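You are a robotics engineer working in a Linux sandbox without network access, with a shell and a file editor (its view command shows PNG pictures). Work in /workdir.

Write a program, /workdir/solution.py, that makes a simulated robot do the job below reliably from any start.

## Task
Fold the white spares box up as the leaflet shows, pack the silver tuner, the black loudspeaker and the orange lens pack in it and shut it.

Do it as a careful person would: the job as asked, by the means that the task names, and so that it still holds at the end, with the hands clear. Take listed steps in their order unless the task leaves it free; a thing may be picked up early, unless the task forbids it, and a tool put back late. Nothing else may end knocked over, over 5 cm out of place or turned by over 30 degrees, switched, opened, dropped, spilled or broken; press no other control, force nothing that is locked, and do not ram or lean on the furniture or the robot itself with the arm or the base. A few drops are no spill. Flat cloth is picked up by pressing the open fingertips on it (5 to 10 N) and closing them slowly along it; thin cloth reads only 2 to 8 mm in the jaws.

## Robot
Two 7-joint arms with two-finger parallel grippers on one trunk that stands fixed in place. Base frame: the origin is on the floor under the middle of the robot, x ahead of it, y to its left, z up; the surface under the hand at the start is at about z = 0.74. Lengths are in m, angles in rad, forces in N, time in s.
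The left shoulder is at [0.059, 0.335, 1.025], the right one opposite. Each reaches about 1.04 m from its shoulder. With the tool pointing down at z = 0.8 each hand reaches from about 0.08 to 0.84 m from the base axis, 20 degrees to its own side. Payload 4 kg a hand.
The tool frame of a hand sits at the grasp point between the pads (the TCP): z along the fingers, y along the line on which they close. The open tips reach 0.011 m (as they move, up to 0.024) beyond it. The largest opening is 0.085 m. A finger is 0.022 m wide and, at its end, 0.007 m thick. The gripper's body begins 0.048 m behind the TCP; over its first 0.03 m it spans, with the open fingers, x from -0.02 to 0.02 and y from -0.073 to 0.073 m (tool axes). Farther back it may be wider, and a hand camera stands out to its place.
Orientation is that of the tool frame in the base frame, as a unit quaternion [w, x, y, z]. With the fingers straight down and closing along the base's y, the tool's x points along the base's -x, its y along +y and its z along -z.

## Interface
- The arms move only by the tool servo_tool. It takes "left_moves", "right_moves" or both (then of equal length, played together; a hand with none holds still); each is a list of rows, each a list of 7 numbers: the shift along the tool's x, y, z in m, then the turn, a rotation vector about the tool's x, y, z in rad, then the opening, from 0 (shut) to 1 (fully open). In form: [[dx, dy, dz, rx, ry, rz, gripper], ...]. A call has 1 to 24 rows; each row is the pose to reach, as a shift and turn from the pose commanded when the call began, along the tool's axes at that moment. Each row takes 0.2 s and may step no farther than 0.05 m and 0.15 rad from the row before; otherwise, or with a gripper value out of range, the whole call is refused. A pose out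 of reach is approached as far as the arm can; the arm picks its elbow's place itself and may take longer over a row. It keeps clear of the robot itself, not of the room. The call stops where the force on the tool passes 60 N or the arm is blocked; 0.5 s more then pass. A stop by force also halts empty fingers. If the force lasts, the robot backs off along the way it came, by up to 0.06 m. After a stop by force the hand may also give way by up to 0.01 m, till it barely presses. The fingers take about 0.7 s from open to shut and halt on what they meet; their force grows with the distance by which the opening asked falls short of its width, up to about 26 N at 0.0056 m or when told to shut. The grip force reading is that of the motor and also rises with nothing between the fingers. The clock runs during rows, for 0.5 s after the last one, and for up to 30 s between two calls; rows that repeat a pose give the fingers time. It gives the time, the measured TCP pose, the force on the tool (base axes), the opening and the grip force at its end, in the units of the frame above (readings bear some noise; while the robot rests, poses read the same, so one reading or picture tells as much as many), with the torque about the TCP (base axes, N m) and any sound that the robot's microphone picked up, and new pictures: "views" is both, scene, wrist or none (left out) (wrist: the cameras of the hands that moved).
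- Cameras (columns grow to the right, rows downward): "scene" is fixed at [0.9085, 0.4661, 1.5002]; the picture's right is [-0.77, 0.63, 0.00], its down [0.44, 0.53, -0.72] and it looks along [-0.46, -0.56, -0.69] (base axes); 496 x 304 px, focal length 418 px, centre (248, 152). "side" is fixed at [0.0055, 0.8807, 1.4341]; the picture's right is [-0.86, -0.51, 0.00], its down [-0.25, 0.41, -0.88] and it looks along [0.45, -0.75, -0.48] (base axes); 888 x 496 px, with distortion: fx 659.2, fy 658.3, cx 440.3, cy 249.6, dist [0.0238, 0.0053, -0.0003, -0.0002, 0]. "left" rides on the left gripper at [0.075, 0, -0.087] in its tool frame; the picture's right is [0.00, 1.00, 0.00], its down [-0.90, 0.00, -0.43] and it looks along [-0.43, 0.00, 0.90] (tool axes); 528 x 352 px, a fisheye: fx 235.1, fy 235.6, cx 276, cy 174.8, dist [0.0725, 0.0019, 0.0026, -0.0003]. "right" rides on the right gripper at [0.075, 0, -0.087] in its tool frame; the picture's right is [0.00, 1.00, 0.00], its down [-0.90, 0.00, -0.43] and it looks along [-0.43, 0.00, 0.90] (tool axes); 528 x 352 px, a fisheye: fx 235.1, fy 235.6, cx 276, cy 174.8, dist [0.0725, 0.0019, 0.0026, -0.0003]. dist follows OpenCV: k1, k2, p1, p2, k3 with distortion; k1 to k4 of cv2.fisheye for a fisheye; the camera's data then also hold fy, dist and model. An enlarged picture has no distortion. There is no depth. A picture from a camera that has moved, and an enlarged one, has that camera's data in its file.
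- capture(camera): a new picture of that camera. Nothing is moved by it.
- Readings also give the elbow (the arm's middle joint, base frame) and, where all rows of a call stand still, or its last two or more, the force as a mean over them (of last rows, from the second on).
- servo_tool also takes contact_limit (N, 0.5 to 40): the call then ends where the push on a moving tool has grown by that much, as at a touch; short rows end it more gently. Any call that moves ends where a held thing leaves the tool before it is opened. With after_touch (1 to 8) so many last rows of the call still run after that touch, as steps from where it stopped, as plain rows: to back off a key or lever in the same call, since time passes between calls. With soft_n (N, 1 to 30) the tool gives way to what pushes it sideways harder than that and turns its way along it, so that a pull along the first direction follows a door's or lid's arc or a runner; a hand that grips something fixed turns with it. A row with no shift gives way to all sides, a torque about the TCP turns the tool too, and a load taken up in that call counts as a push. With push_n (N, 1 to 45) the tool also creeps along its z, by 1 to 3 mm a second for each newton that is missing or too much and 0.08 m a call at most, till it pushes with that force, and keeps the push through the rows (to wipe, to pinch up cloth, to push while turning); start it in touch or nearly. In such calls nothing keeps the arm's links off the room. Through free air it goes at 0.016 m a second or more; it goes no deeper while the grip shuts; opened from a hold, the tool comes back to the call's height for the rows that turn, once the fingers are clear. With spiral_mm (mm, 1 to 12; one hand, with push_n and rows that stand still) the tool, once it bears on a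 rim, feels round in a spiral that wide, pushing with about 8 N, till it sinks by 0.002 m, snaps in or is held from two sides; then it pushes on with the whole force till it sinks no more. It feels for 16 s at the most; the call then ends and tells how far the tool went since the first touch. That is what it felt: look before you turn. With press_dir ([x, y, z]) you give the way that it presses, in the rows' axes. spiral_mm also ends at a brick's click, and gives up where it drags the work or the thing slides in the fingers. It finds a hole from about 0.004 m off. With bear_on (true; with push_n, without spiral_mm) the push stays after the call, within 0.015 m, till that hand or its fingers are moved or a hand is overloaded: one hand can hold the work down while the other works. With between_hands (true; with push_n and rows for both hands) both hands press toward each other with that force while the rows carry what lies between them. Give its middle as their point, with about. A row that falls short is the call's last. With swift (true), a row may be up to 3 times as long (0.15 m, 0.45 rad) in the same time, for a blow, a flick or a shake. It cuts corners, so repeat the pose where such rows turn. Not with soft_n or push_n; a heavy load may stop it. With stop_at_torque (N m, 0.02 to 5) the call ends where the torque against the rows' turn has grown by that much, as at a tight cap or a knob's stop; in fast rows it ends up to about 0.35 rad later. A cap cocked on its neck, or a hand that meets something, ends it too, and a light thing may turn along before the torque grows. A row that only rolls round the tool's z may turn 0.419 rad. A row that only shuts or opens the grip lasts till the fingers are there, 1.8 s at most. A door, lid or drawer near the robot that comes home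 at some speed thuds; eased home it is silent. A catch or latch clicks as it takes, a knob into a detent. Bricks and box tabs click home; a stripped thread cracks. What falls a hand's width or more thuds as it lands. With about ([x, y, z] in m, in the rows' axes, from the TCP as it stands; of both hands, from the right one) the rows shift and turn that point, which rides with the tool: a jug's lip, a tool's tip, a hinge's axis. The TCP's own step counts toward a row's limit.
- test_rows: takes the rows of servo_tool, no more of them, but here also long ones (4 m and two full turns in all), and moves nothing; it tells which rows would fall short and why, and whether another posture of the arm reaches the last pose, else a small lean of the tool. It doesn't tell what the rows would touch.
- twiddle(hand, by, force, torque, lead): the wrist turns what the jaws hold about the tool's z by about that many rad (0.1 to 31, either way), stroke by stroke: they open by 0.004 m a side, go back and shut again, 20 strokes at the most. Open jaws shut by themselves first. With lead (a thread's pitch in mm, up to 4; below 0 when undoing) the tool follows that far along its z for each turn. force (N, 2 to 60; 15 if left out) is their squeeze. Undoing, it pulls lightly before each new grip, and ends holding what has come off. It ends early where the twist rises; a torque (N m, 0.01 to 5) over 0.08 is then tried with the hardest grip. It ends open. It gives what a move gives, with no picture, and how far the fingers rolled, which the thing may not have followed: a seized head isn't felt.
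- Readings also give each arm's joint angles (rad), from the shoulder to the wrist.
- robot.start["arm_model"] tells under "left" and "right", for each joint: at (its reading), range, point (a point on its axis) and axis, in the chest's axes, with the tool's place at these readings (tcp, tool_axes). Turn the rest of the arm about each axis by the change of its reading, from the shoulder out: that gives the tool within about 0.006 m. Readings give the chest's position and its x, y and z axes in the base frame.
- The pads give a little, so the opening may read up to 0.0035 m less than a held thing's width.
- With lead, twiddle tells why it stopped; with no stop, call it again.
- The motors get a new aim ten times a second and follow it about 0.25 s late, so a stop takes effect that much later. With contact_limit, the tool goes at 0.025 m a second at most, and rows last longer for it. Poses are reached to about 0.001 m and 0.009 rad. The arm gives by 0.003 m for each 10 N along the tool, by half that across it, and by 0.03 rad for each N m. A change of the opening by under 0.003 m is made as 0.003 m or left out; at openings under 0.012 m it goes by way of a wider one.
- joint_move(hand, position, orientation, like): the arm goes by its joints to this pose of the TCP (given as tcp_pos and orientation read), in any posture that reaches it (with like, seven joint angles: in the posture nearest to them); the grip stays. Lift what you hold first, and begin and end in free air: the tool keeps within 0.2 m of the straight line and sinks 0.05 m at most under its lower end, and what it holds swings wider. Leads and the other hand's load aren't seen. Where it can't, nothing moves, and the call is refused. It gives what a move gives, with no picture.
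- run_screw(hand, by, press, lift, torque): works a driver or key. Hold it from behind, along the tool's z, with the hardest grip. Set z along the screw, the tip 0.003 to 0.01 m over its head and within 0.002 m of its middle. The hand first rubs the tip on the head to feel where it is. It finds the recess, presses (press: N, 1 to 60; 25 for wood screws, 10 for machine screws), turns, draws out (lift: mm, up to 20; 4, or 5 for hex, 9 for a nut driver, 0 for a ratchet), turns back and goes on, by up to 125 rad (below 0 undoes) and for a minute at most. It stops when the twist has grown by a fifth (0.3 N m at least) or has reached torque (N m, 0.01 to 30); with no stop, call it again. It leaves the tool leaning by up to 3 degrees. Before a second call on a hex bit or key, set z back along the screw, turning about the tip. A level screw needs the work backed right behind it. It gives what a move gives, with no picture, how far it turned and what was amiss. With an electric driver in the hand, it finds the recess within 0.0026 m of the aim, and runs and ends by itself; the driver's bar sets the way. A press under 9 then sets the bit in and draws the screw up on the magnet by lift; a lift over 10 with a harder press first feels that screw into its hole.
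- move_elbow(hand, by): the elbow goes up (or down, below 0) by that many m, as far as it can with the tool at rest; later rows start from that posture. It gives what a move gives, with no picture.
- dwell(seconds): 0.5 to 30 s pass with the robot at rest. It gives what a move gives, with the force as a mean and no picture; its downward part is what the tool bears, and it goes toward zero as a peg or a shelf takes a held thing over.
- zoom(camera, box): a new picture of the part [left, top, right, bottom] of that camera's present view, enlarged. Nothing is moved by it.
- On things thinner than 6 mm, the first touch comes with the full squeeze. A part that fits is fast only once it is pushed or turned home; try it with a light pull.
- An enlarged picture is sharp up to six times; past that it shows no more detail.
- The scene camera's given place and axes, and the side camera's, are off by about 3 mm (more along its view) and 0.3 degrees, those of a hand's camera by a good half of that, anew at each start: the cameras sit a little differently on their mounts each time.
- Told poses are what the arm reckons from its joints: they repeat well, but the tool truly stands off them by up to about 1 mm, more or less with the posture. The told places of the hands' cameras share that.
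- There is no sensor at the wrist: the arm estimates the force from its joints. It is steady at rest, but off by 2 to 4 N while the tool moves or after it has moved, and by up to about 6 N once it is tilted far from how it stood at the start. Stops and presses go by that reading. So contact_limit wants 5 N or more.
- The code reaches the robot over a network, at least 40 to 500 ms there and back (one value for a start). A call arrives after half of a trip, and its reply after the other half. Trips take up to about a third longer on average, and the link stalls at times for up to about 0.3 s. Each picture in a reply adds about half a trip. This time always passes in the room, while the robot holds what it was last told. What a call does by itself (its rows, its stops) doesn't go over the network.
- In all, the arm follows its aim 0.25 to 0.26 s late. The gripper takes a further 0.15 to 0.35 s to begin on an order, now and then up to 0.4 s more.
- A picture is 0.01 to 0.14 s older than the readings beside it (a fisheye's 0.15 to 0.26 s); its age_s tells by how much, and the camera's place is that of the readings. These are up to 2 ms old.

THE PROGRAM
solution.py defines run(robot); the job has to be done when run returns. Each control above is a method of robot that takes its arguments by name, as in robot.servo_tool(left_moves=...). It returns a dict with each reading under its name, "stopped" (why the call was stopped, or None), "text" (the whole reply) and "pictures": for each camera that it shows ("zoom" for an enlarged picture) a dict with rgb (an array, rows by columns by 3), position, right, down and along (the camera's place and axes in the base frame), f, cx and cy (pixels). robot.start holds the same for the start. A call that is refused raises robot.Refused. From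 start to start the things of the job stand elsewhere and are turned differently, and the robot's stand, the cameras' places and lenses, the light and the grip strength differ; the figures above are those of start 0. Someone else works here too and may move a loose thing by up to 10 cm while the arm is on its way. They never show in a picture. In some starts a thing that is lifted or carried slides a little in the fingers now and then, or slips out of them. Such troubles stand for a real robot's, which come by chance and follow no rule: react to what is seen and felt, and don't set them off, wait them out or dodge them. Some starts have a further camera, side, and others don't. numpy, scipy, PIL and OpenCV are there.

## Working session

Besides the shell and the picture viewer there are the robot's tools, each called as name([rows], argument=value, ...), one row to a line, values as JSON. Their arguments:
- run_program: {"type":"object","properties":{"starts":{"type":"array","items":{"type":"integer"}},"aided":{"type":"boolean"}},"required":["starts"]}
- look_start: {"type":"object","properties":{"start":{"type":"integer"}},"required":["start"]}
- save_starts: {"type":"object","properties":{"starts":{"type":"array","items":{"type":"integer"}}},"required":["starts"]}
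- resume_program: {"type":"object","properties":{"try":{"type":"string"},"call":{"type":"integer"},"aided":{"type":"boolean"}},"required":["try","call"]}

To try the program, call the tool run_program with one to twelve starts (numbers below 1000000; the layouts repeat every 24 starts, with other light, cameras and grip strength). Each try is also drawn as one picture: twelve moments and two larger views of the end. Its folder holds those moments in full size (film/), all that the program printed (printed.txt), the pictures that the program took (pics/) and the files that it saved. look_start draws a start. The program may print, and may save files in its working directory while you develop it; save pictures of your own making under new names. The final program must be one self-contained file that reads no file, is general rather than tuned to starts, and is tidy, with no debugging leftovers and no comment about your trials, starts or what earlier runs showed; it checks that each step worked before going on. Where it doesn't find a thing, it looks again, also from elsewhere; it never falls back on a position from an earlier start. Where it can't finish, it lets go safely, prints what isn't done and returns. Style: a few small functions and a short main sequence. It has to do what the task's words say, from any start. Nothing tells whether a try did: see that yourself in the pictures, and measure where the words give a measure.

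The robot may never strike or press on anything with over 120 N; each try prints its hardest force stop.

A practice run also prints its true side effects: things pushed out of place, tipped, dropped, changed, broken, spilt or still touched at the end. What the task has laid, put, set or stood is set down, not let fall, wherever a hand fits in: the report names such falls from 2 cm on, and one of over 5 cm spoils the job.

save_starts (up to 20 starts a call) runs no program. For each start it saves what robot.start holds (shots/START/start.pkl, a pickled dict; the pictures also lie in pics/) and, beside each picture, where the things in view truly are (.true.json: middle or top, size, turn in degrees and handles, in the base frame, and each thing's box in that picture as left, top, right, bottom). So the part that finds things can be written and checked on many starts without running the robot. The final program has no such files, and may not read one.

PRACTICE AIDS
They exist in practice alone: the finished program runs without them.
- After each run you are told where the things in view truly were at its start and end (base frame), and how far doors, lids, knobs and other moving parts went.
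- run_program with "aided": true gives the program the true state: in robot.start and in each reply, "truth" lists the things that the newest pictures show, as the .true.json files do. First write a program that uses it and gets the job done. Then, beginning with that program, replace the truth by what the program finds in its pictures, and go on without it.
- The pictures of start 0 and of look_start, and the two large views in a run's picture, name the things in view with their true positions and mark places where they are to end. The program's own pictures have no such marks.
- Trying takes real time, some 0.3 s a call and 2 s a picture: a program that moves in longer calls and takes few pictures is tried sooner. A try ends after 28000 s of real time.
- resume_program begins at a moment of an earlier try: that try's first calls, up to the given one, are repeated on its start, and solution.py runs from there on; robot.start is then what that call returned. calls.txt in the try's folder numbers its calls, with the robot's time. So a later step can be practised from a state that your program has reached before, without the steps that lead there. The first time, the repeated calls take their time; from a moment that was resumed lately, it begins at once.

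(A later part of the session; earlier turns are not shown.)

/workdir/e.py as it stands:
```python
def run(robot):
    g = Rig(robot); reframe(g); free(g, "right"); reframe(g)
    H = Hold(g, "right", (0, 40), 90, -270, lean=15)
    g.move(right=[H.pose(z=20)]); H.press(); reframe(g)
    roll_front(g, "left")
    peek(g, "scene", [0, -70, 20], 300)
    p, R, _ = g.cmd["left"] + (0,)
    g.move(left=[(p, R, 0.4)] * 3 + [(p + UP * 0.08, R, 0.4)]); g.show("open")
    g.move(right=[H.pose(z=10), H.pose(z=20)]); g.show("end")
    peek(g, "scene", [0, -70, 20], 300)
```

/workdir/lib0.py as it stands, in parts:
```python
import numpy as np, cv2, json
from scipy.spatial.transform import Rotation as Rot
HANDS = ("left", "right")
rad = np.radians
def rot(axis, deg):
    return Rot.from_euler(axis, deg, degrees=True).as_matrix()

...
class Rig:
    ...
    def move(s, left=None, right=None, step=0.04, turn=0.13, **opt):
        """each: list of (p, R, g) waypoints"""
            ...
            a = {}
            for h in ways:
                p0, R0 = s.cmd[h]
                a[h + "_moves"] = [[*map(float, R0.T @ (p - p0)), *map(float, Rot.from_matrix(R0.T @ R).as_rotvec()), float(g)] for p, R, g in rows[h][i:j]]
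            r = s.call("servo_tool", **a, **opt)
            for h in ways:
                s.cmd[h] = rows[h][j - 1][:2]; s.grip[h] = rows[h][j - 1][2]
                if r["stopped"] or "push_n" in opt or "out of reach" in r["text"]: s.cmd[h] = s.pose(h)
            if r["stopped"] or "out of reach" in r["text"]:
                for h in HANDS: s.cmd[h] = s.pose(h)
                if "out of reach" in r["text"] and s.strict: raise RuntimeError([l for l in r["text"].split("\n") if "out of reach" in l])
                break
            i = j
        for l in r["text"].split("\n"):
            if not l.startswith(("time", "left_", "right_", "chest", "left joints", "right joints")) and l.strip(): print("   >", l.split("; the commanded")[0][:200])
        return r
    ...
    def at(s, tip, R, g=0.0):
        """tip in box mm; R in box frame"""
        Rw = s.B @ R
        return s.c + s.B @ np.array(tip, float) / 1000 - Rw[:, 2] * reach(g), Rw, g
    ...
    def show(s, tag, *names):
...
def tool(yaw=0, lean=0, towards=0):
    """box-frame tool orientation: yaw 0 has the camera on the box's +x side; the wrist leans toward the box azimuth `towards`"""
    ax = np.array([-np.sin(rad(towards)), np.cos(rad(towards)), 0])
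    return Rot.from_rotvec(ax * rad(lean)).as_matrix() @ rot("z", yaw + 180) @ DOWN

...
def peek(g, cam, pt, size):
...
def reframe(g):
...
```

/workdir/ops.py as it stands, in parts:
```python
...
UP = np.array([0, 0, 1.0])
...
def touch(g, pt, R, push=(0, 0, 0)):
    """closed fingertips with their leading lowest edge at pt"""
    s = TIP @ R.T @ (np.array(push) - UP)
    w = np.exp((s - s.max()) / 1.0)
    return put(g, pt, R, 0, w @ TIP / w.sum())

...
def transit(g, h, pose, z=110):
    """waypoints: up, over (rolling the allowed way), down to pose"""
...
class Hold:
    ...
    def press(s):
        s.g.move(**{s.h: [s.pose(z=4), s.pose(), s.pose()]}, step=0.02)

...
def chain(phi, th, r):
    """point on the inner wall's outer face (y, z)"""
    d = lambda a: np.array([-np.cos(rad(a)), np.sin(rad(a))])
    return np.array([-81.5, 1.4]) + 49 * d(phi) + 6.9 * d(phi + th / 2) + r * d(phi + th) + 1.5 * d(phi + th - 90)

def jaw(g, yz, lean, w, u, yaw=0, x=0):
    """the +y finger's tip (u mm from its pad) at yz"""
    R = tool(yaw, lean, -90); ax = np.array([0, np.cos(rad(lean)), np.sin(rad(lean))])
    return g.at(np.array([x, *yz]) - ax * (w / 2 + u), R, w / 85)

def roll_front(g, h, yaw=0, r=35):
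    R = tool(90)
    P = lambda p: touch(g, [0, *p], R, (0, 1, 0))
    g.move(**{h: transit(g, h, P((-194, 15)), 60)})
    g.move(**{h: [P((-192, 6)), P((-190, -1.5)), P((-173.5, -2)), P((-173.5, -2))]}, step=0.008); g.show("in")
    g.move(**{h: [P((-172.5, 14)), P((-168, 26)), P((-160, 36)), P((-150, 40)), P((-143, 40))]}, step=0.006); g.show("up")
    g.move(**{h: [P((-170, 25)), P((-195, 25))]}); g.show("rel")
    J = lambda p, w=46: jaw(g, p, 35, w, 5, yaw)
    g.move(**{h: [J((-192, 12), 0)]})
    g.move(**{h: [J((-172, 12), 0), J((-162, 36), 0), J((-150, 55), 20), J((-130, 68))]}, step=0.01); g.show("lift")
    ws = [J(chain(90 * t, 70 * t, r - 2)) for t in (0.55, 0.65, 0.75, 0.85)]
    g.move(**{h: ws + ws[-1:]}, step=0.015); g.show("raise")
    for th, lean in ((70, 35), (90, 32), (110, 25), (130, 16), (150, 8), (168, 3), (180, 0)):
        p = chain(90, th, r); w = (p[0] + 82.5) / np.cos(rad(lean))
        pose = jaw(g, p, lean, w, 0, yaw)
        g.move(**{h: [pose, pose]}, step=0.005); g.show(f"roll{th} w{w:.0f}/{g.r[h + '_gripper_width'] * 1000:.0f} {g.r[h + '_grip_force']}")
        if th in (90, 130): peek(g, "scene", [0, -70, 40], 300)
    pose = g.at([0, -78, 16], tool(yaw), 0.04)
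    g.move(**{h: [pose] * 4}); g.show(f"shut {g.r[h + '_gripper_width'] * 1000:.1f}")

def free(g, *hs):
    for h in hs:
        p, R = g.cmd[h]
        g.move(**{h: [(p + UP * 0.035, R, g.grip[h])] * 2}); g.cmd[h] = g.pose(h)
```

resume_program(try="026_start0", call=53, aided=true)

```text
start 0: the program ran to its end; ended at 149 s after 25 calls; force stops 0; side effects: none; picture: runs/029_start0/film.png
truly, at the start (base frame, m): white spares box middle [0.559, -0.215, 0.741], turned -179.0 degrees; silver tuner middle [0.513, 0.183, 0.748], turned 106.0 degrees; white spares box inside top [0.559, -0.217, 0.743], turned -179.0 degrees; black loudspeaker middle [0.691, 0.078, 0.749], turned -34.0 degrees; orange lens pack middle [0.531, 0.071, 0.75], turned 28.0 degrees; white spares box right back ear middle [0.45, -0.323, 0.741], turned to 0.0 degrees (shut 90.0, open 0.0); white spares box right side middle [0.448, -0.217, 0.741], turned to 0.0 degrees (shut 90.0, open 0.0); white spares box back wall middle [0.561, -0.321, 0.741], turned to -0.0 degrees (shut 90.0, open 0.0); white spares box right lid wing middle [0.462, -0.428, 0.741], turned to 0.0 degrees (shut 90.0, open 0.0); black panel frame middle [0.516, 0.365, 0.744], turned -90.0 degrees; white spares box lid middle [0.563, -0.422, 0.741], turned to 0.0 degrees (shut 90.0, open 0.0); white spares box right front ear middle [0.446, -0.11, 0.741], turned to -0.0 degrees (shut 90.0, open 0.0); white spares box front wall middle [0.557, -0.109, 0.741], turned to -0.0 degrees (shut 90.0, open 0.0); white spares box left back ear middle [0.672, -0.319, 0.741], turned to 0.0 degrees (shut 90.0, open 0.0); white spares box left side middle [0.67, -0.213, 0.741], turned to 0.0 degrees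 (shut 90.0, open 0.0); small diffuser middle [0.696, 0.355, 0.761], turned -90.0 degrees
truly, at the end (base frame, m): white spares box middle [0.574, -0.211, 0.741], turned -179.0 degrees; silver tuner middle [0.513, 0.183, 0.748], turned 106.0 degrees; white spares box inside top [0.574, -0.213, 0.743], turned -179.0 degrees; black loudspeaker middle [0.691, 0.078, 0.749], turned -34.0 degrees; orange lens pack middle [0.531, 0.071, 0.75], turned 28.0 degrees; white spares box inner wall middle [0.572, -0.118, 0.8], turned to 67.9 degrees (shut 90.0, open 0.0); white spares box right back ear middle [0.514, -0.292, 0.768], turned to 86.9 degrees (shut 90.0, open 0.0); white spares box back wall middle [0.576, -0.317, 0.742], turned to 0.0 degrees (shut 90.0, open 0.0); white spares box left back ear middle [0.638, -0.29, 0.77], turned to 86.3 degrees (shut 90.0, open 0.0); white spares box wall top middle [0.571, -0.099, 0.784], turned to 26.2 degrees (shut 90.0, open 0.0); white spares box right side middle [0.485, -0.213, 0.766], turned to 84.8 degrees (shut 90.0, open 0.0); white spares box front wall middle [0.571, -0.114, 0.761], turned to 52.0 degrees (shut 90.0, open 0.0); white spares box left side middle [0.663, -0.209, 0.766], turned to 82.1 degrees (shut 90.0, open 0.0); white spares box right front ear middle [0.512, -0.134, 0.769], turned to 88.9 degrees (shut 90.0, open 0.0); white spares box left front ear middle [0.633, -0.128, 0.77], turned to 82.4 degrees (shut 90.0, open 0.0); white spares box lid middle [0.578, -0.418, 0.742], turned to -0.0 degrees (shut 90.0, open 0.0)
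truly, parts that move: white spares box right back ear turns from 90 (shut) to 0 (open) degrees: 0 at the start, 0 to 87.2 on the way, 86.9 at the end; white spares box right side turns from 90 (shut) to 0 (open) degrees: 0 at the start, 0 to 88 on the way, 84.8 at the end; white spares box back wall turns from 90 (shut) to 0 (open) degrees: -0 at the start, -0 to 0.3 on the way, 0 at the end; white spares box right lid wing turns from 90 (shut) to 0 (open) degrees: 0 at the start, 0 to 0 on the way, 0 at the end; white spares box lid turns from 90 (shut) to 0 (open) degrees: 0 at the start, -0.3 to 0 on the way, -0 at the end; white spares box right front ear turns from 90 (shut) to 0 (open) degrees: -0 at the start, -0 to 110.7 on the way, 88.9 at the end; white spares box front wall turns from 90 (shut) to 0 (open) degrees: -0 at the start, -0.2 to 93.3 on the way, 52 at the end; white spares box left back ear turns from 90 (shut) to 0 (open) degrees: 0 at the start, 0 to 86.6 on the way, 86.3 at the end
[5] 120s in: L[-0.9, -194.3, -0.4] F[4, -12, 8] R[-0.9, 29.5, 4.5] F[9, 2, 34] box[-1, 0, 1] y-179 t0 LFE=82 RBE=87 LBE=87 RS=80 LS=74 RFE=90 
[6] 123s up: L[-2.3, -156.1, 47.1] F[3, -5, 10] R[-1.6, 30.6, 4.4] F[8, 3, 33] box[-2, 1, 1] y-179 t0 WT=23 IW=56 
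[7] 124s rel: L[0.2, -206.1, 24.1] F[0, 0, -1] R[-1.7, 30.6, 4.4] F[8, 3, 34] box[-2, 1, 1] y-179 t0 WT=10 IW=25 
[9] 131s lift: L[0.3, -153.5, 52.4] F[-1, -2, -2] R[-2.0, 30.6, 4.4] F[7, 3, 34] box[-2, 0, 1] y-179 t0 FW=19 WT=23 IW=48 
[10] 133s raise: L[0.6, -91.8, 64.4] F[-1, -3, 1] R[-2.1, 30.6, 4.4] F[7, 2, 33] box[-2, 0, 1] y-179 t0 FW=55 WT=28 IW=59 
[11] 136s roll70 w46/45 1.0: L[-0.1, -63.6, 58.2] F[-1, -2, 2] R[-2.1, 30.5, 4.4] F[7, 3, 33] box[-2, 0, 1] y-179 t0 LFE=96 FW=88 WT=21 IW=50 
[12] 137s roll90 w48/50 3.0: L[-0.3, -58.9, 49.4] F[-1, 1, 4] R[-2.2, 30.4, 4.4] F[7, 2, 33] box[-3, 0, 1] y-179 t0 LFE=104 LS=77 FW=92 IW=57 RFE=103 
[14] 138s roll110 w44/46 8.2: L[-0.4, -57.6, 47.5] F[0, 0, 14] R[-2.2, 30.4, 4.4] F[6, 2, 33] box[-3, 0, 1] y-179 t0 IW=66 RFE=111 
[15] 140s roll130 w36/42 23.7: L[-0.5, -58.3, 47.4] F[4, -1, 22] R[-2.3, 30.4, 4.4] F[6, 2, 32] box[-3, 0, 1] y-179 t0 LS=79 WT=12 IW=78 RFE=106 
[17] 141s roll150 w27/40 23.5: L[-0.3, -59.0, 47.0] F[5, 2, 29] R[-2.4, 30.4, 4.4] F[6, 2, 32] box[-3, 0, 1] y-179 t0 IW=84 RFE=104 
[18] 142s roll168 w17/39 21.2: L[-0.3, -59.7, 46.7] F[4, 8, 32] R[-2.5, 30.3, 4.4] F[6, 2, 32] box[-3, 0, 1] y-179 t0 LS=81 IW=87 
   > stopped in row 2 (left hand): the held thing left the tool
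[19] 144s roll180 w9/15 13.2: L[2.0, -73.5, 15.3] F[0, 1, -1] R[-2.1, 29.9, 5.2] F[3, 0, 4] box[-4, 1, 1] y-179 t0 LFE=90 RS=88 LS=87 FW=90 WT=45 IW=125 RFE=90 
[20] 145s shut 9.1: L[1.0, -77.4, 14.9] F[1, 2, -1] R[-3.3, 29.2, 5.1] F[0, -2, 2] box[-4, 0, 1] y-179 t0 WT=57 IW=122 
[22] 148s open: L[0.3, -78.6, 96.7] F[0, 1, 0] R[-3.2, 30.3, 5.1] F[1, -1, 4] box[-5, -9, 1] y-179 t0 LFE=82 RS=85 LS=82 FW=52 WT=26 IW=68 
[23] 149s end: L[0.2, -78.4, 96.7] F[0, 1, 0] R[-0.9, 29.8, 21.8] F[-1, -2, -3] box[-5, -9, 1] y-179 t0
```

```bash
cd /workdir
python3 - <<'E'
s=open('ops.py').read()
a=s.index("    for th, lean in ((70"); b=s.index("def free")
s=s[:a]+'''    for y, z, lean in ((-53, 68, 35), (-49, 56, 30), (-48, 45, 22), (-50, 34, 14), (-56, 24, 7), (-65, 17, 3), (-70, 14, 0), (-72.5, 12, 0)):
        w = (y + 83.2 + lean / 20) / np.cos(rad(lean))
        pose = jaw(g, (y, z), lean, w, 0, yaw)
        g.move(**{h: [pose, pose]}, step=0.005); g.show(f"roll{y} w{w:.0f}/{g.r[h + '_gripper_width'] * 1000:.1f} {g.r[h + '_grip_force']}", "wall top", "inner wall")
    for z in (9, 5):
        pose = jaw(g, (y, z), lean, w, 0, yaw)
        g.move(**{h: [pose] * 2}); g.show(f"down {g.r[h + '_gripper_width'] * 1000:.1f}", "wall top", "inner wall")

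'''+s[b:]
s=s.replace("chain(90 * t, 70 * t, r - 2)","chain(90 * t, 70 * t, r - 4)")
open('ops.py','w').write(s)
E
cat lib0.py ops.py e.py > solution.py
```

```text
(no output)
```

resume_program(try="026_start0", call=53, aided=true)

```text
start 0: the program ran to its end; ended at 152 s after 25 calls; force stops 0; side effects: none; picture: runs/030_start0/film.png
truly, at the start (base frame, m): white spares box middle [0.559, -0.215, 0.741], turned -179.0 degrees; silver tuner middle [0.513, 0.183, 0.748], turned 106.0 degrees; white spares box inside top [0.559, -0.217, 0.743], turned -179.0 degrees; black loudspeaker middle [0.691, 0.078, 0.749], turned -34.0 degrees; orange lens pack middle [0.531, 0.071, 0.75], turned 28.0 degrees; white spares box right back ear middle [0.45, -0.323, 0.741], turned to 0.0 degrees (shut 90.0, open 0.0); white spares box right side middle [0.448, -0.217, 0.741], turned to 0.0 degrees (shut 90.0, open 0.0); white spares box back wall middle [0.561, -0.321, 0.741], turned to -0.0 degrees (shut 90.0, open 0.0); white spares box right lid wing middle [0.462, -0.428, 0.741], turned to 0.0 degrees (shut 90.0, open 0.0); black panel frame middle [0.516, 0.365, 0.744], turned -90.0 degrees; white spares box lid middle [0.563, -0.422, 0.741], turned to 0.0 degrees (shut 90.0, open 0.0); white spares box right front ear middle [0.446, -0.11, 0.741], turned to -0.0 degrees (shut 90.0, open 0.0); white spares box front wall middle [0.557, -0.109, 0.741], turned to -0.0 degrees (shut 90.0, open 0.0); white spares box left back ear middle [0.672, -0.319, 0.741], turned to 0.0 degrees (shut 90.0, open 0.0); white spares box left side middle [0.67, -0.213, 0.741], turned to 0.0 degrees (shut 90.0, open 0.0); small diffuser middle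 [0.696, 0.355, 0.761], turned -90.0 degrees
truly, at the end (base frame, m): white spares box middle [0.572, -0.203, 0.741], turned -178.0 degrees; silver tuner middle [0.513, 0.183, 0.748], turned 106.0 degrees; white spares box inside top [0.572, -0.205, 0.743], turned -178.0 degrees; black loudspeaker middle [0.691, 0.078, 0.749], turned -34.0 degrees; orange lens pack middle [0.531, 0.071, 0.75], turned 28.0 degrees; white spares box inner wall middle [0.57, -0.11, 0.799], turned to 70.4 degrees (shut 90.0, open 0.0); white spares box right back ear middle [0.513, -0.284, 0.768], turned to 86.7 degrees (shut 90.0, open 0.0); white spares box back wall middle [0.575, -0.309, 0.742], turned to 0.0 degrees (shut 90.0, open 0.0); white spares box left back ear middle [0.637, -0.281, 0.77], turned to 86.1 degrees (shut 90.0, open 0.0); white spares box wall top middle [0.569, -0.09, 0.783], turned to 27.5 degrees (shut 90.0, open 0.0); white spares box front wall middle [0.57, -0.106, 0.761], turned to 51.2 degrees (shut 90.0, open 0.0); white spares box right side middle [0.484, -0.205, 0.766], turned to 84.8 degrees (shut 90.0, open 0.0); white spares box right front ear middle [0.511, -0.126, 0.769], turned to 89.0 degrees (shut 90.0, open 0.0); white spares box left front ear middle [0.631, -0.119, 0.77], turned to 82.4 degrees (shut 90.0, open 0.0); white spares box left side middle [0.662, -0.2, 0.766], turned to 82.1 degrees (shut 90.0, open 0.0); white spares box lid middle [0.578, -0.41, 0.742], turned to -0.0 degrees (shut 90.0, open 0.0)
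truly, parts that move: white spares box right back ear turns from 90 (shut) to 0 (open) degrees: 0 at the start, 0 to 87.2 on the way, 86.7 at the end; white spares box right side turns from 90 (shut) to 0 (open) degrees: 0 at the start, 0 to 87.7 on the way, 84.8 at the end; white spares box back wall turns from 90 (shut) to 0 (open) degrees: -0 at the start, -0 to 0.3 on the way, 0 at the end; white spares box right lid wing turns from 90 (shut) to 0 (open) degrees: 0 at the start, 0 to 0 on the way, 0 at the end; white spares box lid turns from 90 (shut) to 0 (open) degrees: 0 at the start, -0.3 to 0 on the way, -0 at the end; white spares box right front ear turns from 90 (shut) to 0 (open) degrees: -0 at the start, -0 to 103.9 on the way, 89 at the end; white spares box front wall turns from 90 (shut) to 0 (open) degrees: -0 at the start, -0.2 to 92.1 on the way, 51.2 at the end; white spares box left back ear turns from 90 (shut) to 0 (open) degrees: 0 at the start, 0 to 86.6 on the way, 86.1 at the end
[5] 120s in: L[-0.6, -194.0, -0.5] F[4, -12, 7] R[-0.3, 29.2, 4.6] F[10, 3, 36] box[-1, 0, 1] y-179 t0 LFE=82 RBE=87 LBE=87 RS=80 LS=74 RFE=90 
[6] 123s up: L[-2.3, -155.8, 47.0] F[2, -5, 10] R[-1.4, 30.2, 4.3] F[9, 4, 35] box[-3, 1, 1] y-179 t0 WT=22 IW=57 
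[7] 124s rel: L[-0.1, -206.2, 25.2] F[0, 0, -1] R[-1.5, 30.2, 4.3] F[9, 4, 35] box[-3, 1, 1] y-179 t0 WT=10 IW=25 
[9] 130s lift: L[-0.9, -154.1, 52.4] F[-2, -3, -3] R[-1.7, 30.1, 4.4] F[9, 3, 35] box[-3, 1, 1] y-179 t0 FW=21 WT=21 IW=46 
[10] 132s raise: L[-0.8, -93.5, 62.9] F[-1, -2, 1] R[-1.8, 30.1, 4.4] F[9, 3, 35] box[-3, 1, 1] y-179 t0 FW=61 WT=26 IW=56 
[11] 135s roll-53 w39/39.5 0.5: L[-1.3, -68.9, 59.6] F[-2, -1, 3] R[-1.9, 30.1, 4.4] F[8, 3, 35] box[-3, 1, 1] y-179 t0 LFE=92 FW=86 WT=21 IW=49 
[12] 136s roll-49 w41/40.8 3.4: L[-1.3, -63.5, 53.3] F[-2, 1, 6] R[-1.9, 30.1, 4.3] F[8, 3, 35] box[-3, 1, 1] y-179 t0 LFE=99 LS=76 FW=90 WT=21 IW=58 
[13] 137s roll-48 w39/41.1 4.0: L[-1.4, -61.6, 45.6] F[-2, 4, 8] R[-2.0, 29.8, 4.4] F[8, 3, 34] box[-3, 1, 1] y-179 t0 LFE=104 LS=80 FW=92 WT=23 IW=70 RFE=104 
[14] 139s roll-50 w35/37.2 8.6: L[-1.4, -61.2, 46.7] F[1, 1, 18] R[-2.0, 29.7, 4.4] F[8, 3, 34] box[-3, 1, 1] y-179 t0 WT=19 IW=78 
[15] 141s roll-56 w28/33.3 21.5: L[-1.5, -63.0, 46.3] F[4, 0, 26] R[-2.2, 29.7, 4.4] F[7, 3, 34] box[-3, 1, 1] y-179 t0 LFE=100 RS=82 LS=82 WT=9 IW=94 RFE=100 
   > stopped in row 3 (left hand): the held thing left the tool
[16] 143s roll-65 w18/19.5 3.6: L[-0.3, -71.4, 19.0] F[0, 0, -1] R[-2.1, 30.1, 4.9] F[-1, 3, 3] box[-4, 1, 1] y-179 t0 LFE=90 RS=87 LS=87 FW=90 WT=36 IW=123 RFE=90 
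[17] 144s roll-70 w13/14.8 7.6: L[-0.6, -75.0, 17.3] F[0, 1, 5] R[-2.7, 29.1, 5.2] F[-1, 1, 3] box[-4, 0, 1] y-179 t0 WT=46 IW=123 
[18] 146s roll-72.5 w11/12.5 6.3: L[-0.5, -76.2, 16.1] F[0, 1, 6] R[-2.7, 29.1, 5.2] F[0, 1, 4] box[-4, 0, 1] y-179 t0 WT=52 IW=122 
[19] 147s down 11.7: L[-0.8, -76.7, 14.8] F[1, 0, 8] R[-2.7, 29.1, 5.2] F[-1, 1, 4] box[-4, 0, 1] y-179 t0 WT=54 IW=121 
   > stopped in row 2 (left hand): the held thing left the tool
[20] 148s down 12.0: L[-0.9, -76.6, 9.2] F[-1, 1, 0] R[-2.7, 29.1, 5.1] F[-1, 1, 2] box[-4, 0, 1] y-179 t0 WT=55 IW=121 
[22] 151s open: L[0.1, -76.1, 90.1] F[1, 1, -1] R[-2.8, 29.1, 5.2] F[-1, 1, 1] box[-3, -16, 1] y-178 t0 LFE=82 RS=85 LS=82 FW=51 WT=28 IW=70 
[23] 152s end: L[0.4, -75.8, 90.3] F[1, 1, -1] R[-0.2, 30.1, 22.8] F[-2, 1, -2] box[-3, -16, 1] y-178 t0
```

```bash
cd /workdir; cat > e.py <<'E'
def run(robot):
    g = Rig(robot); reframe(g)
    def S(t): g.show(t + " w%.1f f%.0f " % (g.r["left_gripper_width"] * 1000, g.r["left_grip_force"]) + str([g.T[n]["now"] for n in ("front wall", "wall top", "inner wall", "left front ear", "right front ear", "left side", "right side")]))
    S("begin"); print(g.T["inner wall"])
    free(g, "right")
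    p, R = g.cmd["left"]
    g.move(left=[(p + UP * 0.006, R, 0.14)] * 3); S("ease")
    g.move(left=[(p + UP * 0.006, R, 0)] * 3); S("shut")
    for dz in (0.002, -0.002, -0.006):
        g.move(left=[(p + UP * dz, R, 0)] * 3); S("down")
    g.move(right=transit(g, "right", g.at([45, -20, 90], tool(-270, 35, 90))))
    peek(g, "right", [45, -75, 10], 100)
    R2 = tool(-270, 35, 90)
    for z in (60, 52, 46, 40, 34):
        g.move(right=[touch(g, [50, -78, z], R2)] * 2); S("press")
    peek(g, "right", [45, -75, 10], 100)
    g.move(right=[touch(g, [50, -78, 80], R2)] * 2); S("off")
    g.move(left=[(p, R, 0.3)] * 3); S("open")
E
cat lib0.py ops.py e.py > solution.py
```

```text
(no output)
```

resume_program(try="030_start0", call=73, aided=true)

```text
start 0: the program ran to its end; ended at 169 s after 16 calls; force stops 1, the hardest at 60 N; side effects: sb box front is still touched; sb box inner is still touched; picture: runs/031_start0/film.png
truly, at the start (base frame, m): white spares box middle [0.559, -0.215, 0.741], turned -179.0 degrees; silver tuner middle [0.513, 0.183, 0.748], turned 106.0 degrees; white spares box inside top [0.559, -0.217, 0.743], turned -179.0 degrees; black loudspeaker middle [0.691, 0.078, 0.749], turned -34.0 degrees; orange lens pack middle [0.531, 0.071, 0.75], turned 28.0 degrees; white spares box right back ear middle [0.45, -0.323, 0.741], turned to 0.0 degrees (shut 90.0, open 0.0); white spares box right side middle [0.448, -0.217, 0.741], turned to 0.0 degrees (shut 90.0, open 0.0); white spares box back wall middle [0.561, -0.321, 0.741], turned to -0.0 degrees (shut 90.0, open 0.0); white spares box right lid wing middle [0.462, -0.428, 0.741], turned to 0.0 degrees (shut 90.0, open 0.0); black panel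 frame middle [0.516, 0.365, 0.744], turned -90.0 degrees; white spares box lid middle [0.563, -0.422, 0.741], turned to 0.0 degrees (shut 90.0, open 0.0); white spares box right front ear middle [0.446, -0.11, 0.741], turned to -0.0 degrees (shut 90.0, open 0.0); white spares box front wall middle [0.557, -0.109, 0.741], turned to -0.0 degrees (shut 90.0, open 0.0); white spares box left back ear middle [0.672, -0.319, 0.741], turned to 0.0 degrees (shut 90.0, open 0.0); white spares box left side middle [0.67, -0.213, 0.741], turned to 0.0 degrees (shut 90.0, open 0.0); small diffuser middle [0.696, 0.355, 0.761], turned -90.0 degrees
truly, at the end (base frame, m): white spares box middle [0.577, -0.204, 0.742], turned -178.0 degrees; silver tuner middle [0.513, 0.183, 0.748], turned 106.0 degrees; white spares box inside top [0.577, -0.206, 0.743], turned -178.0 degrees; black loudspeaker middle [0.691, 0.078, 0.749], turned -34.0 degrees; orange lens pack middle [0.531, 0.071, 0.75], turned 28.0 degrees; white spares box inner wall middle [0.575, -0.136, 0.773], turned to 106.3 degrees (shut 90.0, open 0.0); white spares box front wall middle [0.574, -0.122, 0.766], turned to 88.6 degrees (shut 90.0, open 0.0); white spares box wall top middle [0.574, -0.124, 0.793], turned to 51.4 degrees (shut 90.0, open 0.0); white spares box right front ear middle [0.516, -0.128, 0.767], turned to 89.5 degrees (shut 90.0, open 0.0); white spares box left front ear middle [0.633, -0.124, 0.767], turned to 89.5 degrees (shut 90.0, open 0.0); white spares box right side middle [0.49, -0.207, 0.766], turned to 87.8 degrees (shut 90.0, open 0.0); white spares box left side middle [0.665, -0.201, 0.766], turned to 87.8 degrees (shut 90.0, open 0.0); white spares box right back ear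 middle [0.52, -0.286, 0.767], turned to 86.9 degrees (shut 90.0, open 0.0); white spares box left back ear middle [0.64, -0.282, 0.767], turned to 86.3 degrees (shut 90.0, open 0.0); white spares box back wall middle [0.581, -0.31, 0.741], turned to 0.0 degrees (shut 90.0, open 0.0); white spares box lid middle [0.584, -0.411, 0.741], turned to -0.0 degrees (shut 90.0, open 0.0)
truly, parts that move: white spares box right back ear turns from 90 (shut) to 0 (open) degrees: 0 at the start, 0 to 87.2 on the way, 86.9 at the end; white spares box right side turns from 90 (shut) to 0 (open) degrees: 0 at the start, 0 to 88.1 on the way, 87.8 at the end; white spares box back wall turns from 90 (shut) to 0 (open) degrees: -0 at the start, -2.5 to 0.3 on the way, 0 at the end; white spares box right lid wing turns from 90 (shut) to 0 (open) degrees: 0 at the start, 0 to 0 on the way, 0 at the end; white spares box lid turns from 90 (shut) to 0 (open) degrees: 0 at the start, -1.5 to 0.1 on the way, -0 at the end; white spares box right front ear turns from 90 (shut) to 0 (open) degrees: -0 at the start, -0 to 103.9 on the way, 89.5 at the end; white spares box front wall turns from 90 (shut) to 0 (open) degrees: -0 at the start, -0.2 to 92.1 on the way, 88.6 at the end; white spares box left back ear turns from 90 (shut) to 0 (open) degrees: 0 at the start, 0 to 86.6 on the way, 86.3 at the end
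ame': 'white spares box inner wall', 'centre': [0.571, -0.145, 0.77], 'handles': [[0.571, -0.146, 0.754]], 'moves': 'turns', 'axis': [1.0, 0.02, 0.0], 'pivot': [0.571, -0.143, 0.794], 'now': 120.7, 'shut_open': [90.0, 0.0]}
[2] 151s ease w12.7 f7 [90.5, 50.8, 122.7, 89.9, 89.9, 87.7, 87.7]: L[2.3, -76.2, 15.4] F[-1, 1, -3] R[0.4, 29.8, 40.0] F[-1, 0, 1] box[1, -1, 4] y-179 t0 IW=123 WT=51 
[3] 154s shut w9.1 f21 [90.6, 58.4, 121.0, 90.0, 90.0, 87.8, 87.9]: L[3.1, -75.5, 15.7] F[0, 1, -3] R[0.4, 29.8, 40.0] F[-1, 0, 1] box[1, 2, 6] y-179 t1 IW=121 WT=58 
[4] 155s down w9.1 f22 [90.5, 58.7, 120.6, 90.0, 90.0, 87.9, 87.9]: L[3.3, -76.1, 12.2] F[-1, 1, -2] R[0.4, 29.8, 40.0] F[-1, 0, 1] box[1, 1, 2] y-179 t1 
[5] 156s down w9.1 f22 [90.5, 58.9, 120.5, 90.0, 90.0, 87.9, 87.9]: L[3.2, -76.0, 12.2] F[1, -1, 4] R[0.5, 29.8, 40.1] F[-1, 0, 1] box[1, 2, 2] y-179 t1 
[6] 157s down w9.1 f22 [90.5, 59.2, 120.2, 90.0, 90.0, 87.9, 87.9]: L[3.1, -75.6, 12.1] F[2, -2, 10] R[0.6, 29.7, 40.2] F[-1, 0, 1] box[1, 2, 2] y-179 t1 
[9] 160s press w9.1 f22 [90.5, 60.3, 119.2, 90.0, 90.0, 87.9, 88.0]: L[-4.3, -80.3, 10.8] F[1, -16, 7] R[45.5, -74.9, 77.3] F[2, 20, 18] box[-4, -3, 6] y-180 t3 IW=119 WT=60 BW=-2 
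[10] 161s press w9.1 f22 [90.4, 61.3, 118.3, 89.9, 89.9, 88.0, 88.0]: L[-4.7, -80.4, 8.4] F[-1, -14, 3] R[45.5, -75.7, 74.4] F[4, 23, 30] box[-5, -3, 6] y-180 t3 
[11] 162s press w9.1 f22 [90.4, 62.7, 117.0, 89.8, 89.8, 88.0, 88.0]: L[-5.1, -81.0, 5.1] F[-4, -13, -2] R[45.4, -75.9, 70.8] F[4, 24, 35] box[-5, -4, 6] y-180 t3 IW=117 WT=63 
[12] 163s press w9.1 f22 [90.3, 63.9, 115.8, 89.8, 89.8, 88.0, 88.0]: L[-5.7, -81.4, 2.9] F[-5, -12, -5] R[45.4, -76.1, 68.1] F[7, 23, 43] box[-5, -4, 5] y-180 t3 
   > stops so far: 1, the hardest at 60 N
   > stopped in row 2 (right hand): the force on the tool passed its limit at 60 N (the readings are from after the stop) (hand on the other arm)
[13] 164s press w9.1 f22 [90.3, 64.4, 115.4, 89.8, 89.8, 88.1, 88.1]: L[-6.9, -82.3, 2.9] F[0, 1, 1] R[44.3, -76.8, 67.5] F[0, 2, 1] box[-6, -5, 5] y-180 t3 IW=115 WT=64 
   > stops so far: 1, the hardest at 60 N
[15] 165s off w9.1 f21 [90.3, 64.0, 115.8, 89.8, 89.8, 88.1, 88.1]: L[-9.4, -84.5, 3.1] F[-2, -3, 2] R[52.2, -84.0, 84.3] F[-1, 6, -4] box[-9, -8, 6] y-180 t3 
   > stops so far: 1, the hardest at 60 N
[16] 169s open w26.0 f1 [88.6, 51.4, 106.3, 89.5, 89.5, 87.8, 87.8]: L[-2.6, -83.6, 5.4] F[-4, -11, -3] R[50.2, -79.5, 86.3] F[3, 11, -1] box[-5, -15, 2] y-178 t0 IW=106 FW=89 WT=51 BW=0
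```

```bash
cd /workdir
python3 - <<'E'
s=open('lib0.py').read()
s=s.replace('''            if r["stopped"] or "out of reach" in r["text"]:
                for h in HANDS: s.cmd[h] = s.pose(h)
''','''            if r["stopped"] and "left the tool" in r["stopped"] and again < 4:
                again += 1; print("   > slip")
                k = int(re.search(r"stopped in row (\\d+)", r["text"]).group(1))
                for h in HANDS:
                    if h not in ways:
                        ways[h] = 1; rows[h] = [(*s.cmd[h], s.grip[h])] * N
                    s.cmd[h] = s.pose(h)
                i += k - 1
                continue
            if r["stopped"] or "out of reach" in r["text"]:
                for h in HANDS: s.cmd[h] = s.pose(h)
''').replace("        i = 0\n","        i = again = 0\n").replace("import numpy as np, cv2, json","import numpy as np, cv2, json, re")
open('lib0.py','w').write(s)
s=open('ops.py').read()
a=s.index("    for z in (9, 5):"); b=s.index("def free")
s=s[:a]+"\n"+s[b:]
s=s.replace('''def jaw(g, yz, lean, w, u, yaw=0, x=0):
    """the +y finger's tip (u mm from its pad) at yz"""
    R = tool(yaw, lean, -90);''','''def jaw(g, yz, lean, w, u, yaw=0, x=20):
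    """the +y finger's tip (u mm from its pad) at yz"""
    R = rot("x", lean) @ tool(yaw, 15, 0);''')
open('ops.py','w').write(s)
E
cat > e.py <<'E'
def run(robot):
    g = Rig(robot); reframe(g); free(g, "right"); reframe(g)
    def S(t): g.show(t + " w%.1f f%.0f " % (g.r["left_gripper_width"] * 1000, g.r["left_grip_force"]) + str([g.T[n]["now"] for n in ("front wall", "wall top", "inner wall")]))
    H = Hold(g, "right", (0, 40), 90, -270, lean=15)
    g.move(right=[H.pose(z=20)]); H.press(); reframe(g)
    roll_front(g, "left")
    g.move(left=[jaw(g, (-73, 12), 0, 10.2, 0)] * 3); S("pinch")
    R2 = tool(-225, 25, 135)
    g.move(right=transit(g, "right", touch(g, [-55, -76, 66], R2), 75)); reframe(g)
    for z in (54, 48, 42, 36, 30):
        g.move(right=[touch(g, [-55, -76, z], R2)] * 2); S("press")
    g.move(right=[touch(g, [-55, -76, 80], R2)] * 2); S("off")
    p, R = g.cmd["left"]
    g.move(left=[(p, R, 0.3)] * 3 + [(p + UP * 0.08, R, 0.3)]); S("open")
    peek(g, "right", [-45, -75, 10], 150)
E
cat lib0.py ops.py e.py > solution.py
```

```text
(no output)
```

resume_program(try="026_start0", call=53, aided=true)

```text
start 0: the program ran to its end; ended at 163 s after 31 calls; force stops 0; side effects: sb box front is still touched; sb box roll is still touched; sb box inner is still touched; picture: runs/032_start0/film.png
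truly, at the start (base frame, m): white spares box middle [0.559, -0.215, 0.741], turned -179.0 degrees; silver tuner middle [0.513, 0.183, 0.748], turned 106.0 degrees; white spares box inside top [0.559, -0.217, 0.743], turned -179.0 degrees; black loudspeaker middle [0.691, 0.078, 0.749], turned -34.0 degrees; orange lens pack middle [0.531, 0.071, 0.75], turned 28.0 degrees; white spares box right back ear middle [0.45, -0.323, 0.741], turned to 0.0 degrees (shut 90.0, open 0.0); white spares box right side middle [0.448, -0.217, 0.741], turned to 0.0 degrees (shut 90.0, open 0.0); white spares box back wall middle [0.561, -0.321, 0.741], turned to -0.0 degrees (shut 90.0, open 0.0); white spares box right lid wing middle [0.462, -0.428, 0.741], turned to 0.0 degrees (shut 90.0, open 0.0); black panel frame middle [0.516, 0.365, 0.744], turned -90.0 degrees; white spares box lid middle [0.563, -0.422, 0.741], turned to 0.0 degrees (shut 90.0, open 0.0); white spares box right front ear middle [0.446, -0.11, 0.741], turned to -0.0 degrees (shut 90.0, open 0.0); white spares box front wall middle [0.557, -0.109, 0.741], turned to -0.0 degrees (shut 90.0, open 0.0); white spares box left back ear middle [0.672, -0.319, 0.741], turned to 0.0 degrees (shut 90.0, open 0.0); white spares box left side middle [0.67, -0.213, 0.741], turned to 0.0 degrees (shut 90.0, open 0.0); small diffuser middle [0.696, 0.355, 0.761], turned -90.0 degrees
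truly, at the end (base frame, m): white spares box middle [0.567, -0.212, 0.8], turned -174.0 degrees; silver tuner middle [0.513, 0.183, 0.748], turned 106.0 degrees; white spares box inside top [0.568, -0.213, 0.802], turned -174.0 degrees; black loudspeaker middle [0.691, 0.078, 0.749], turned -34.0 degrees; orange lens pack middle [0.531, 0.071, 0.75], turned 28.0 degrees; white spares box right front ear middle [0.522, -0.138, 0.852], turned to 89.5 degrees (shut 90.0, open 0.0); white spares box inner wall middle [0.576, -0.143, 0.827], turned to 105.6 degrees (shut 90.0, open 0.0); white spares box wall top middle [0.584, -0.129, 0.845], turned to 51.9 degrees (shut 90.0, open 0.0); white spares box front wall middle [0.571, -0.129, 0.822], turned to 88.6 degrees (shut 90.0, open 0.0); white spares box left front ear middle [0.622, -0.127, 0.793], turned to 89.5 degrees (shut 90.0, open 0.0); white spares box right side middle [0.504, -0.218, 0.866], turned to 87.7 degrees (shut 90.0, open 0.0); white spares box left side middle [0.655, -0.202, 0.778], turned to 87.7 degrees (shut 90.0, open 0.0); white spares box right back ear middle [0.537, -0.295, 0.852], turned to 86.6 degrees (shut 90.0, open 0.0); white spares box left back ear middle [0.64, -0.284, 0.792], turned to 86.1 degrees (shut 90.0, open 0.0); white spares box back wall middle [0.579, -0.317, 0.8], turned to 1.4 degrees (shut 90.0, open 0.0); leaflet middle [0.889, -0.226, 0.873], turned -101.0 degrees
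truly, parts that move: white spares box right back ear turns from 90 (shut) to 0 (open) degrees: 0 at the start, 0 to 87.2 on the way, 86.6 at the end; white spares box right side turns from 90 (shut) to 0 (open) degrees: 0 at the start, 0 to 88.3 on the way, 87.7 at the end; white spares box back wall turns from 90 (shut) to 0 (open) degrees: -0 at the start, -1.1 to 1.4 on the way, 1.4 at the end; white spares box right lid wing turns from 90 (shut) to 0 (open) degrees: 0 at the start, 0 to 0 on the way, 0 at the end; white spares box lid turns from 90 (shut) to 0 (open) degrees: 0 at the start, -0.3 to 0 on the way, -0 at the end; white spares box right front ear turns from 90 (shut) to 0 (open) degrees: -0 at the start, -0 to 112.5 on the way, 89.5 at the end; white spares box front wall turns from 90 (shut) to 0 (open) degrees: -0 at the start, -0 to 93.7 on the way, 88.6 at the end; white spares box left back ear turns from 90 (shut) to 0 (open) degrees: 0 at the start, 0 to 86.6 on the way, 86.1 at the end
106 LS=77 FW=92 WT=30 IW=49 RFE=104 
   > slip
[14] 137s roll-48 w39/39.5 4.5: L[19.0, -61.2, 51.1] F[1, -1, 16] R[-2.3, 31.2, 4.4] F[5, 4, 35] box[-3, 1, 1] y-179 t0 LFE=108 WT=27 IW=59 RFE=112 
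[15] 138s roll-50 w35/37.2 9.9: L[18.9, -60.3, 52.0] F[3, -5, 28] R[-2.4, 31.1, 4.4] F[4, 4, 34] box[-3, 1, 1] y-179 t0 LS=80 WT=24 IW=66 
[16] 140s roll-56 w28/34.1 23.2: L[18.9, -61.0, 52.4] F[6, -5, 37] R[-2.4, 31.1, 4.4] F[4, 4, 34] box[-3, 1, 1] y-179 t0 LFE=106 WT=19 IW=75 RFE=110 
[17] 141s roll-65 w18/33.3 22.1: L[18.8, -61.2, 51.8] F[6, -1, 41] R[-2.5, 31.2, 4.4] F[4, 3, 34] box[-3, 1, 1] y-179 t0 RS=82 WT=18 IW=78 
   > stops so far: 1
   > stopped in row 2 (left hand): the arm was blocked
[18] 143s roll-70 w13/30.7 14.9: L[17.9, -61.7, 52.8] F[0, -3, 2] R[-3.3, 31.9, 5.1] F[0, 1, 5] box[-4, 2, 1] y-179 t0 LFE=105 LS=82 WT=16 IW=83 
   > stops so far: 2
   > stopped in row 10 (left hand): the arm was blocked
[19] 146s roll-72.5 w11/28.1 19.7: L[16.9, -62.5, 51.6] F[0, -3, 4] R[-4.4, 33.1, 5.1] F[-1, 1, 4] box[-4, 3, 1] y-179 t0 LFE=103 RS=85 WT=14 IW=90 RFE=107 
   > slip
   > stops so far: 2
[21] 150s pinch w12.5 f11 [90.6, 51.5, 123.2]: L[20.2, -79.7, 11.0] F[2, 0, -1] R[-4.6, 32.8, 5.3] F[-1, 1, 1] box[-6, -4, 2] y-180 t0 LFE=90 RS=88 LS=88 FW=91 WT=52 IW=123 RFE=90 
   > stops so far: 2
   > slip
   > stops so far: 2
[24] 155s press w11.7 f3 [90.4, 55.8, 119.9]: L[28.0, -74.8, 12.6] F[2, -1, 0] R[-48.2, -83.1, 59.2] F[-2, 1, 1] box[0, 1, 2] y-179 t0 WT=56 IW=120 
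   > stops so far: 2
[25] 156s press w11.7 f4 [90.4, 56.0, 119.8]: L[28.0, -74.7, 12.6] F[1, -1, -1] R[-48.1, -82.8, 58.8] F[1, 2, 9] box[0, 1, 2] y-179 t0 
   > stops so far: 2
[26] 157s press w11.2 f4 [90.4, 57.5, 118.9]: L[27.9, -74.8, 12.6] F[0, -1, -2] R[-48.3, -83.3, 58.5] F[4, 3, 17] box[-1, 1, 2] y-178 t1 WT=58 
   > stops so far: 2
[27] 158s press w11.2 f2 [89.8, 69.8, 108.1]: L[27.8, -74.8, 12.5] F[-1, -1, -2] R[-48.7, -83.4, 57.3] F[6, 4, 25] box[-1, 1, 2] y-178 t1 WT=70 IW=108 
   > stops so far: 2
[28] 159s press w11.2 f3 [89.8, 69.8, 108.1]: L[27.6, -74.7, 12.5] F[-1, -1, -2] R[-48.8, -83.4, 57.1] F[8, 4, 33] box[-1, 1, 3] y-178 t1 
   > stops so far: 2
[29] 160s off w10.9 f2 [90.0, 65.7, 112.0]: L[28.5, -73.5, 12.7] F[1, 1, -1] R[-47.8, -83.5, 84.8] F[-3, -2, -1] box[0, 3, 1] y-179 t0 WT=66 IW=112 
   > stops so far: 2
[30] 163s open w26.5 f2 [88.6, 51.9, 105.6]: L[29.2, -74.1, 92.7] F[-1, 1, -2] R[-47.9, -82.9, 85.5] F[-1, -1, -1] box[9, -5, 60] y-174 t30 FW=89 WT=52 IW=106
```

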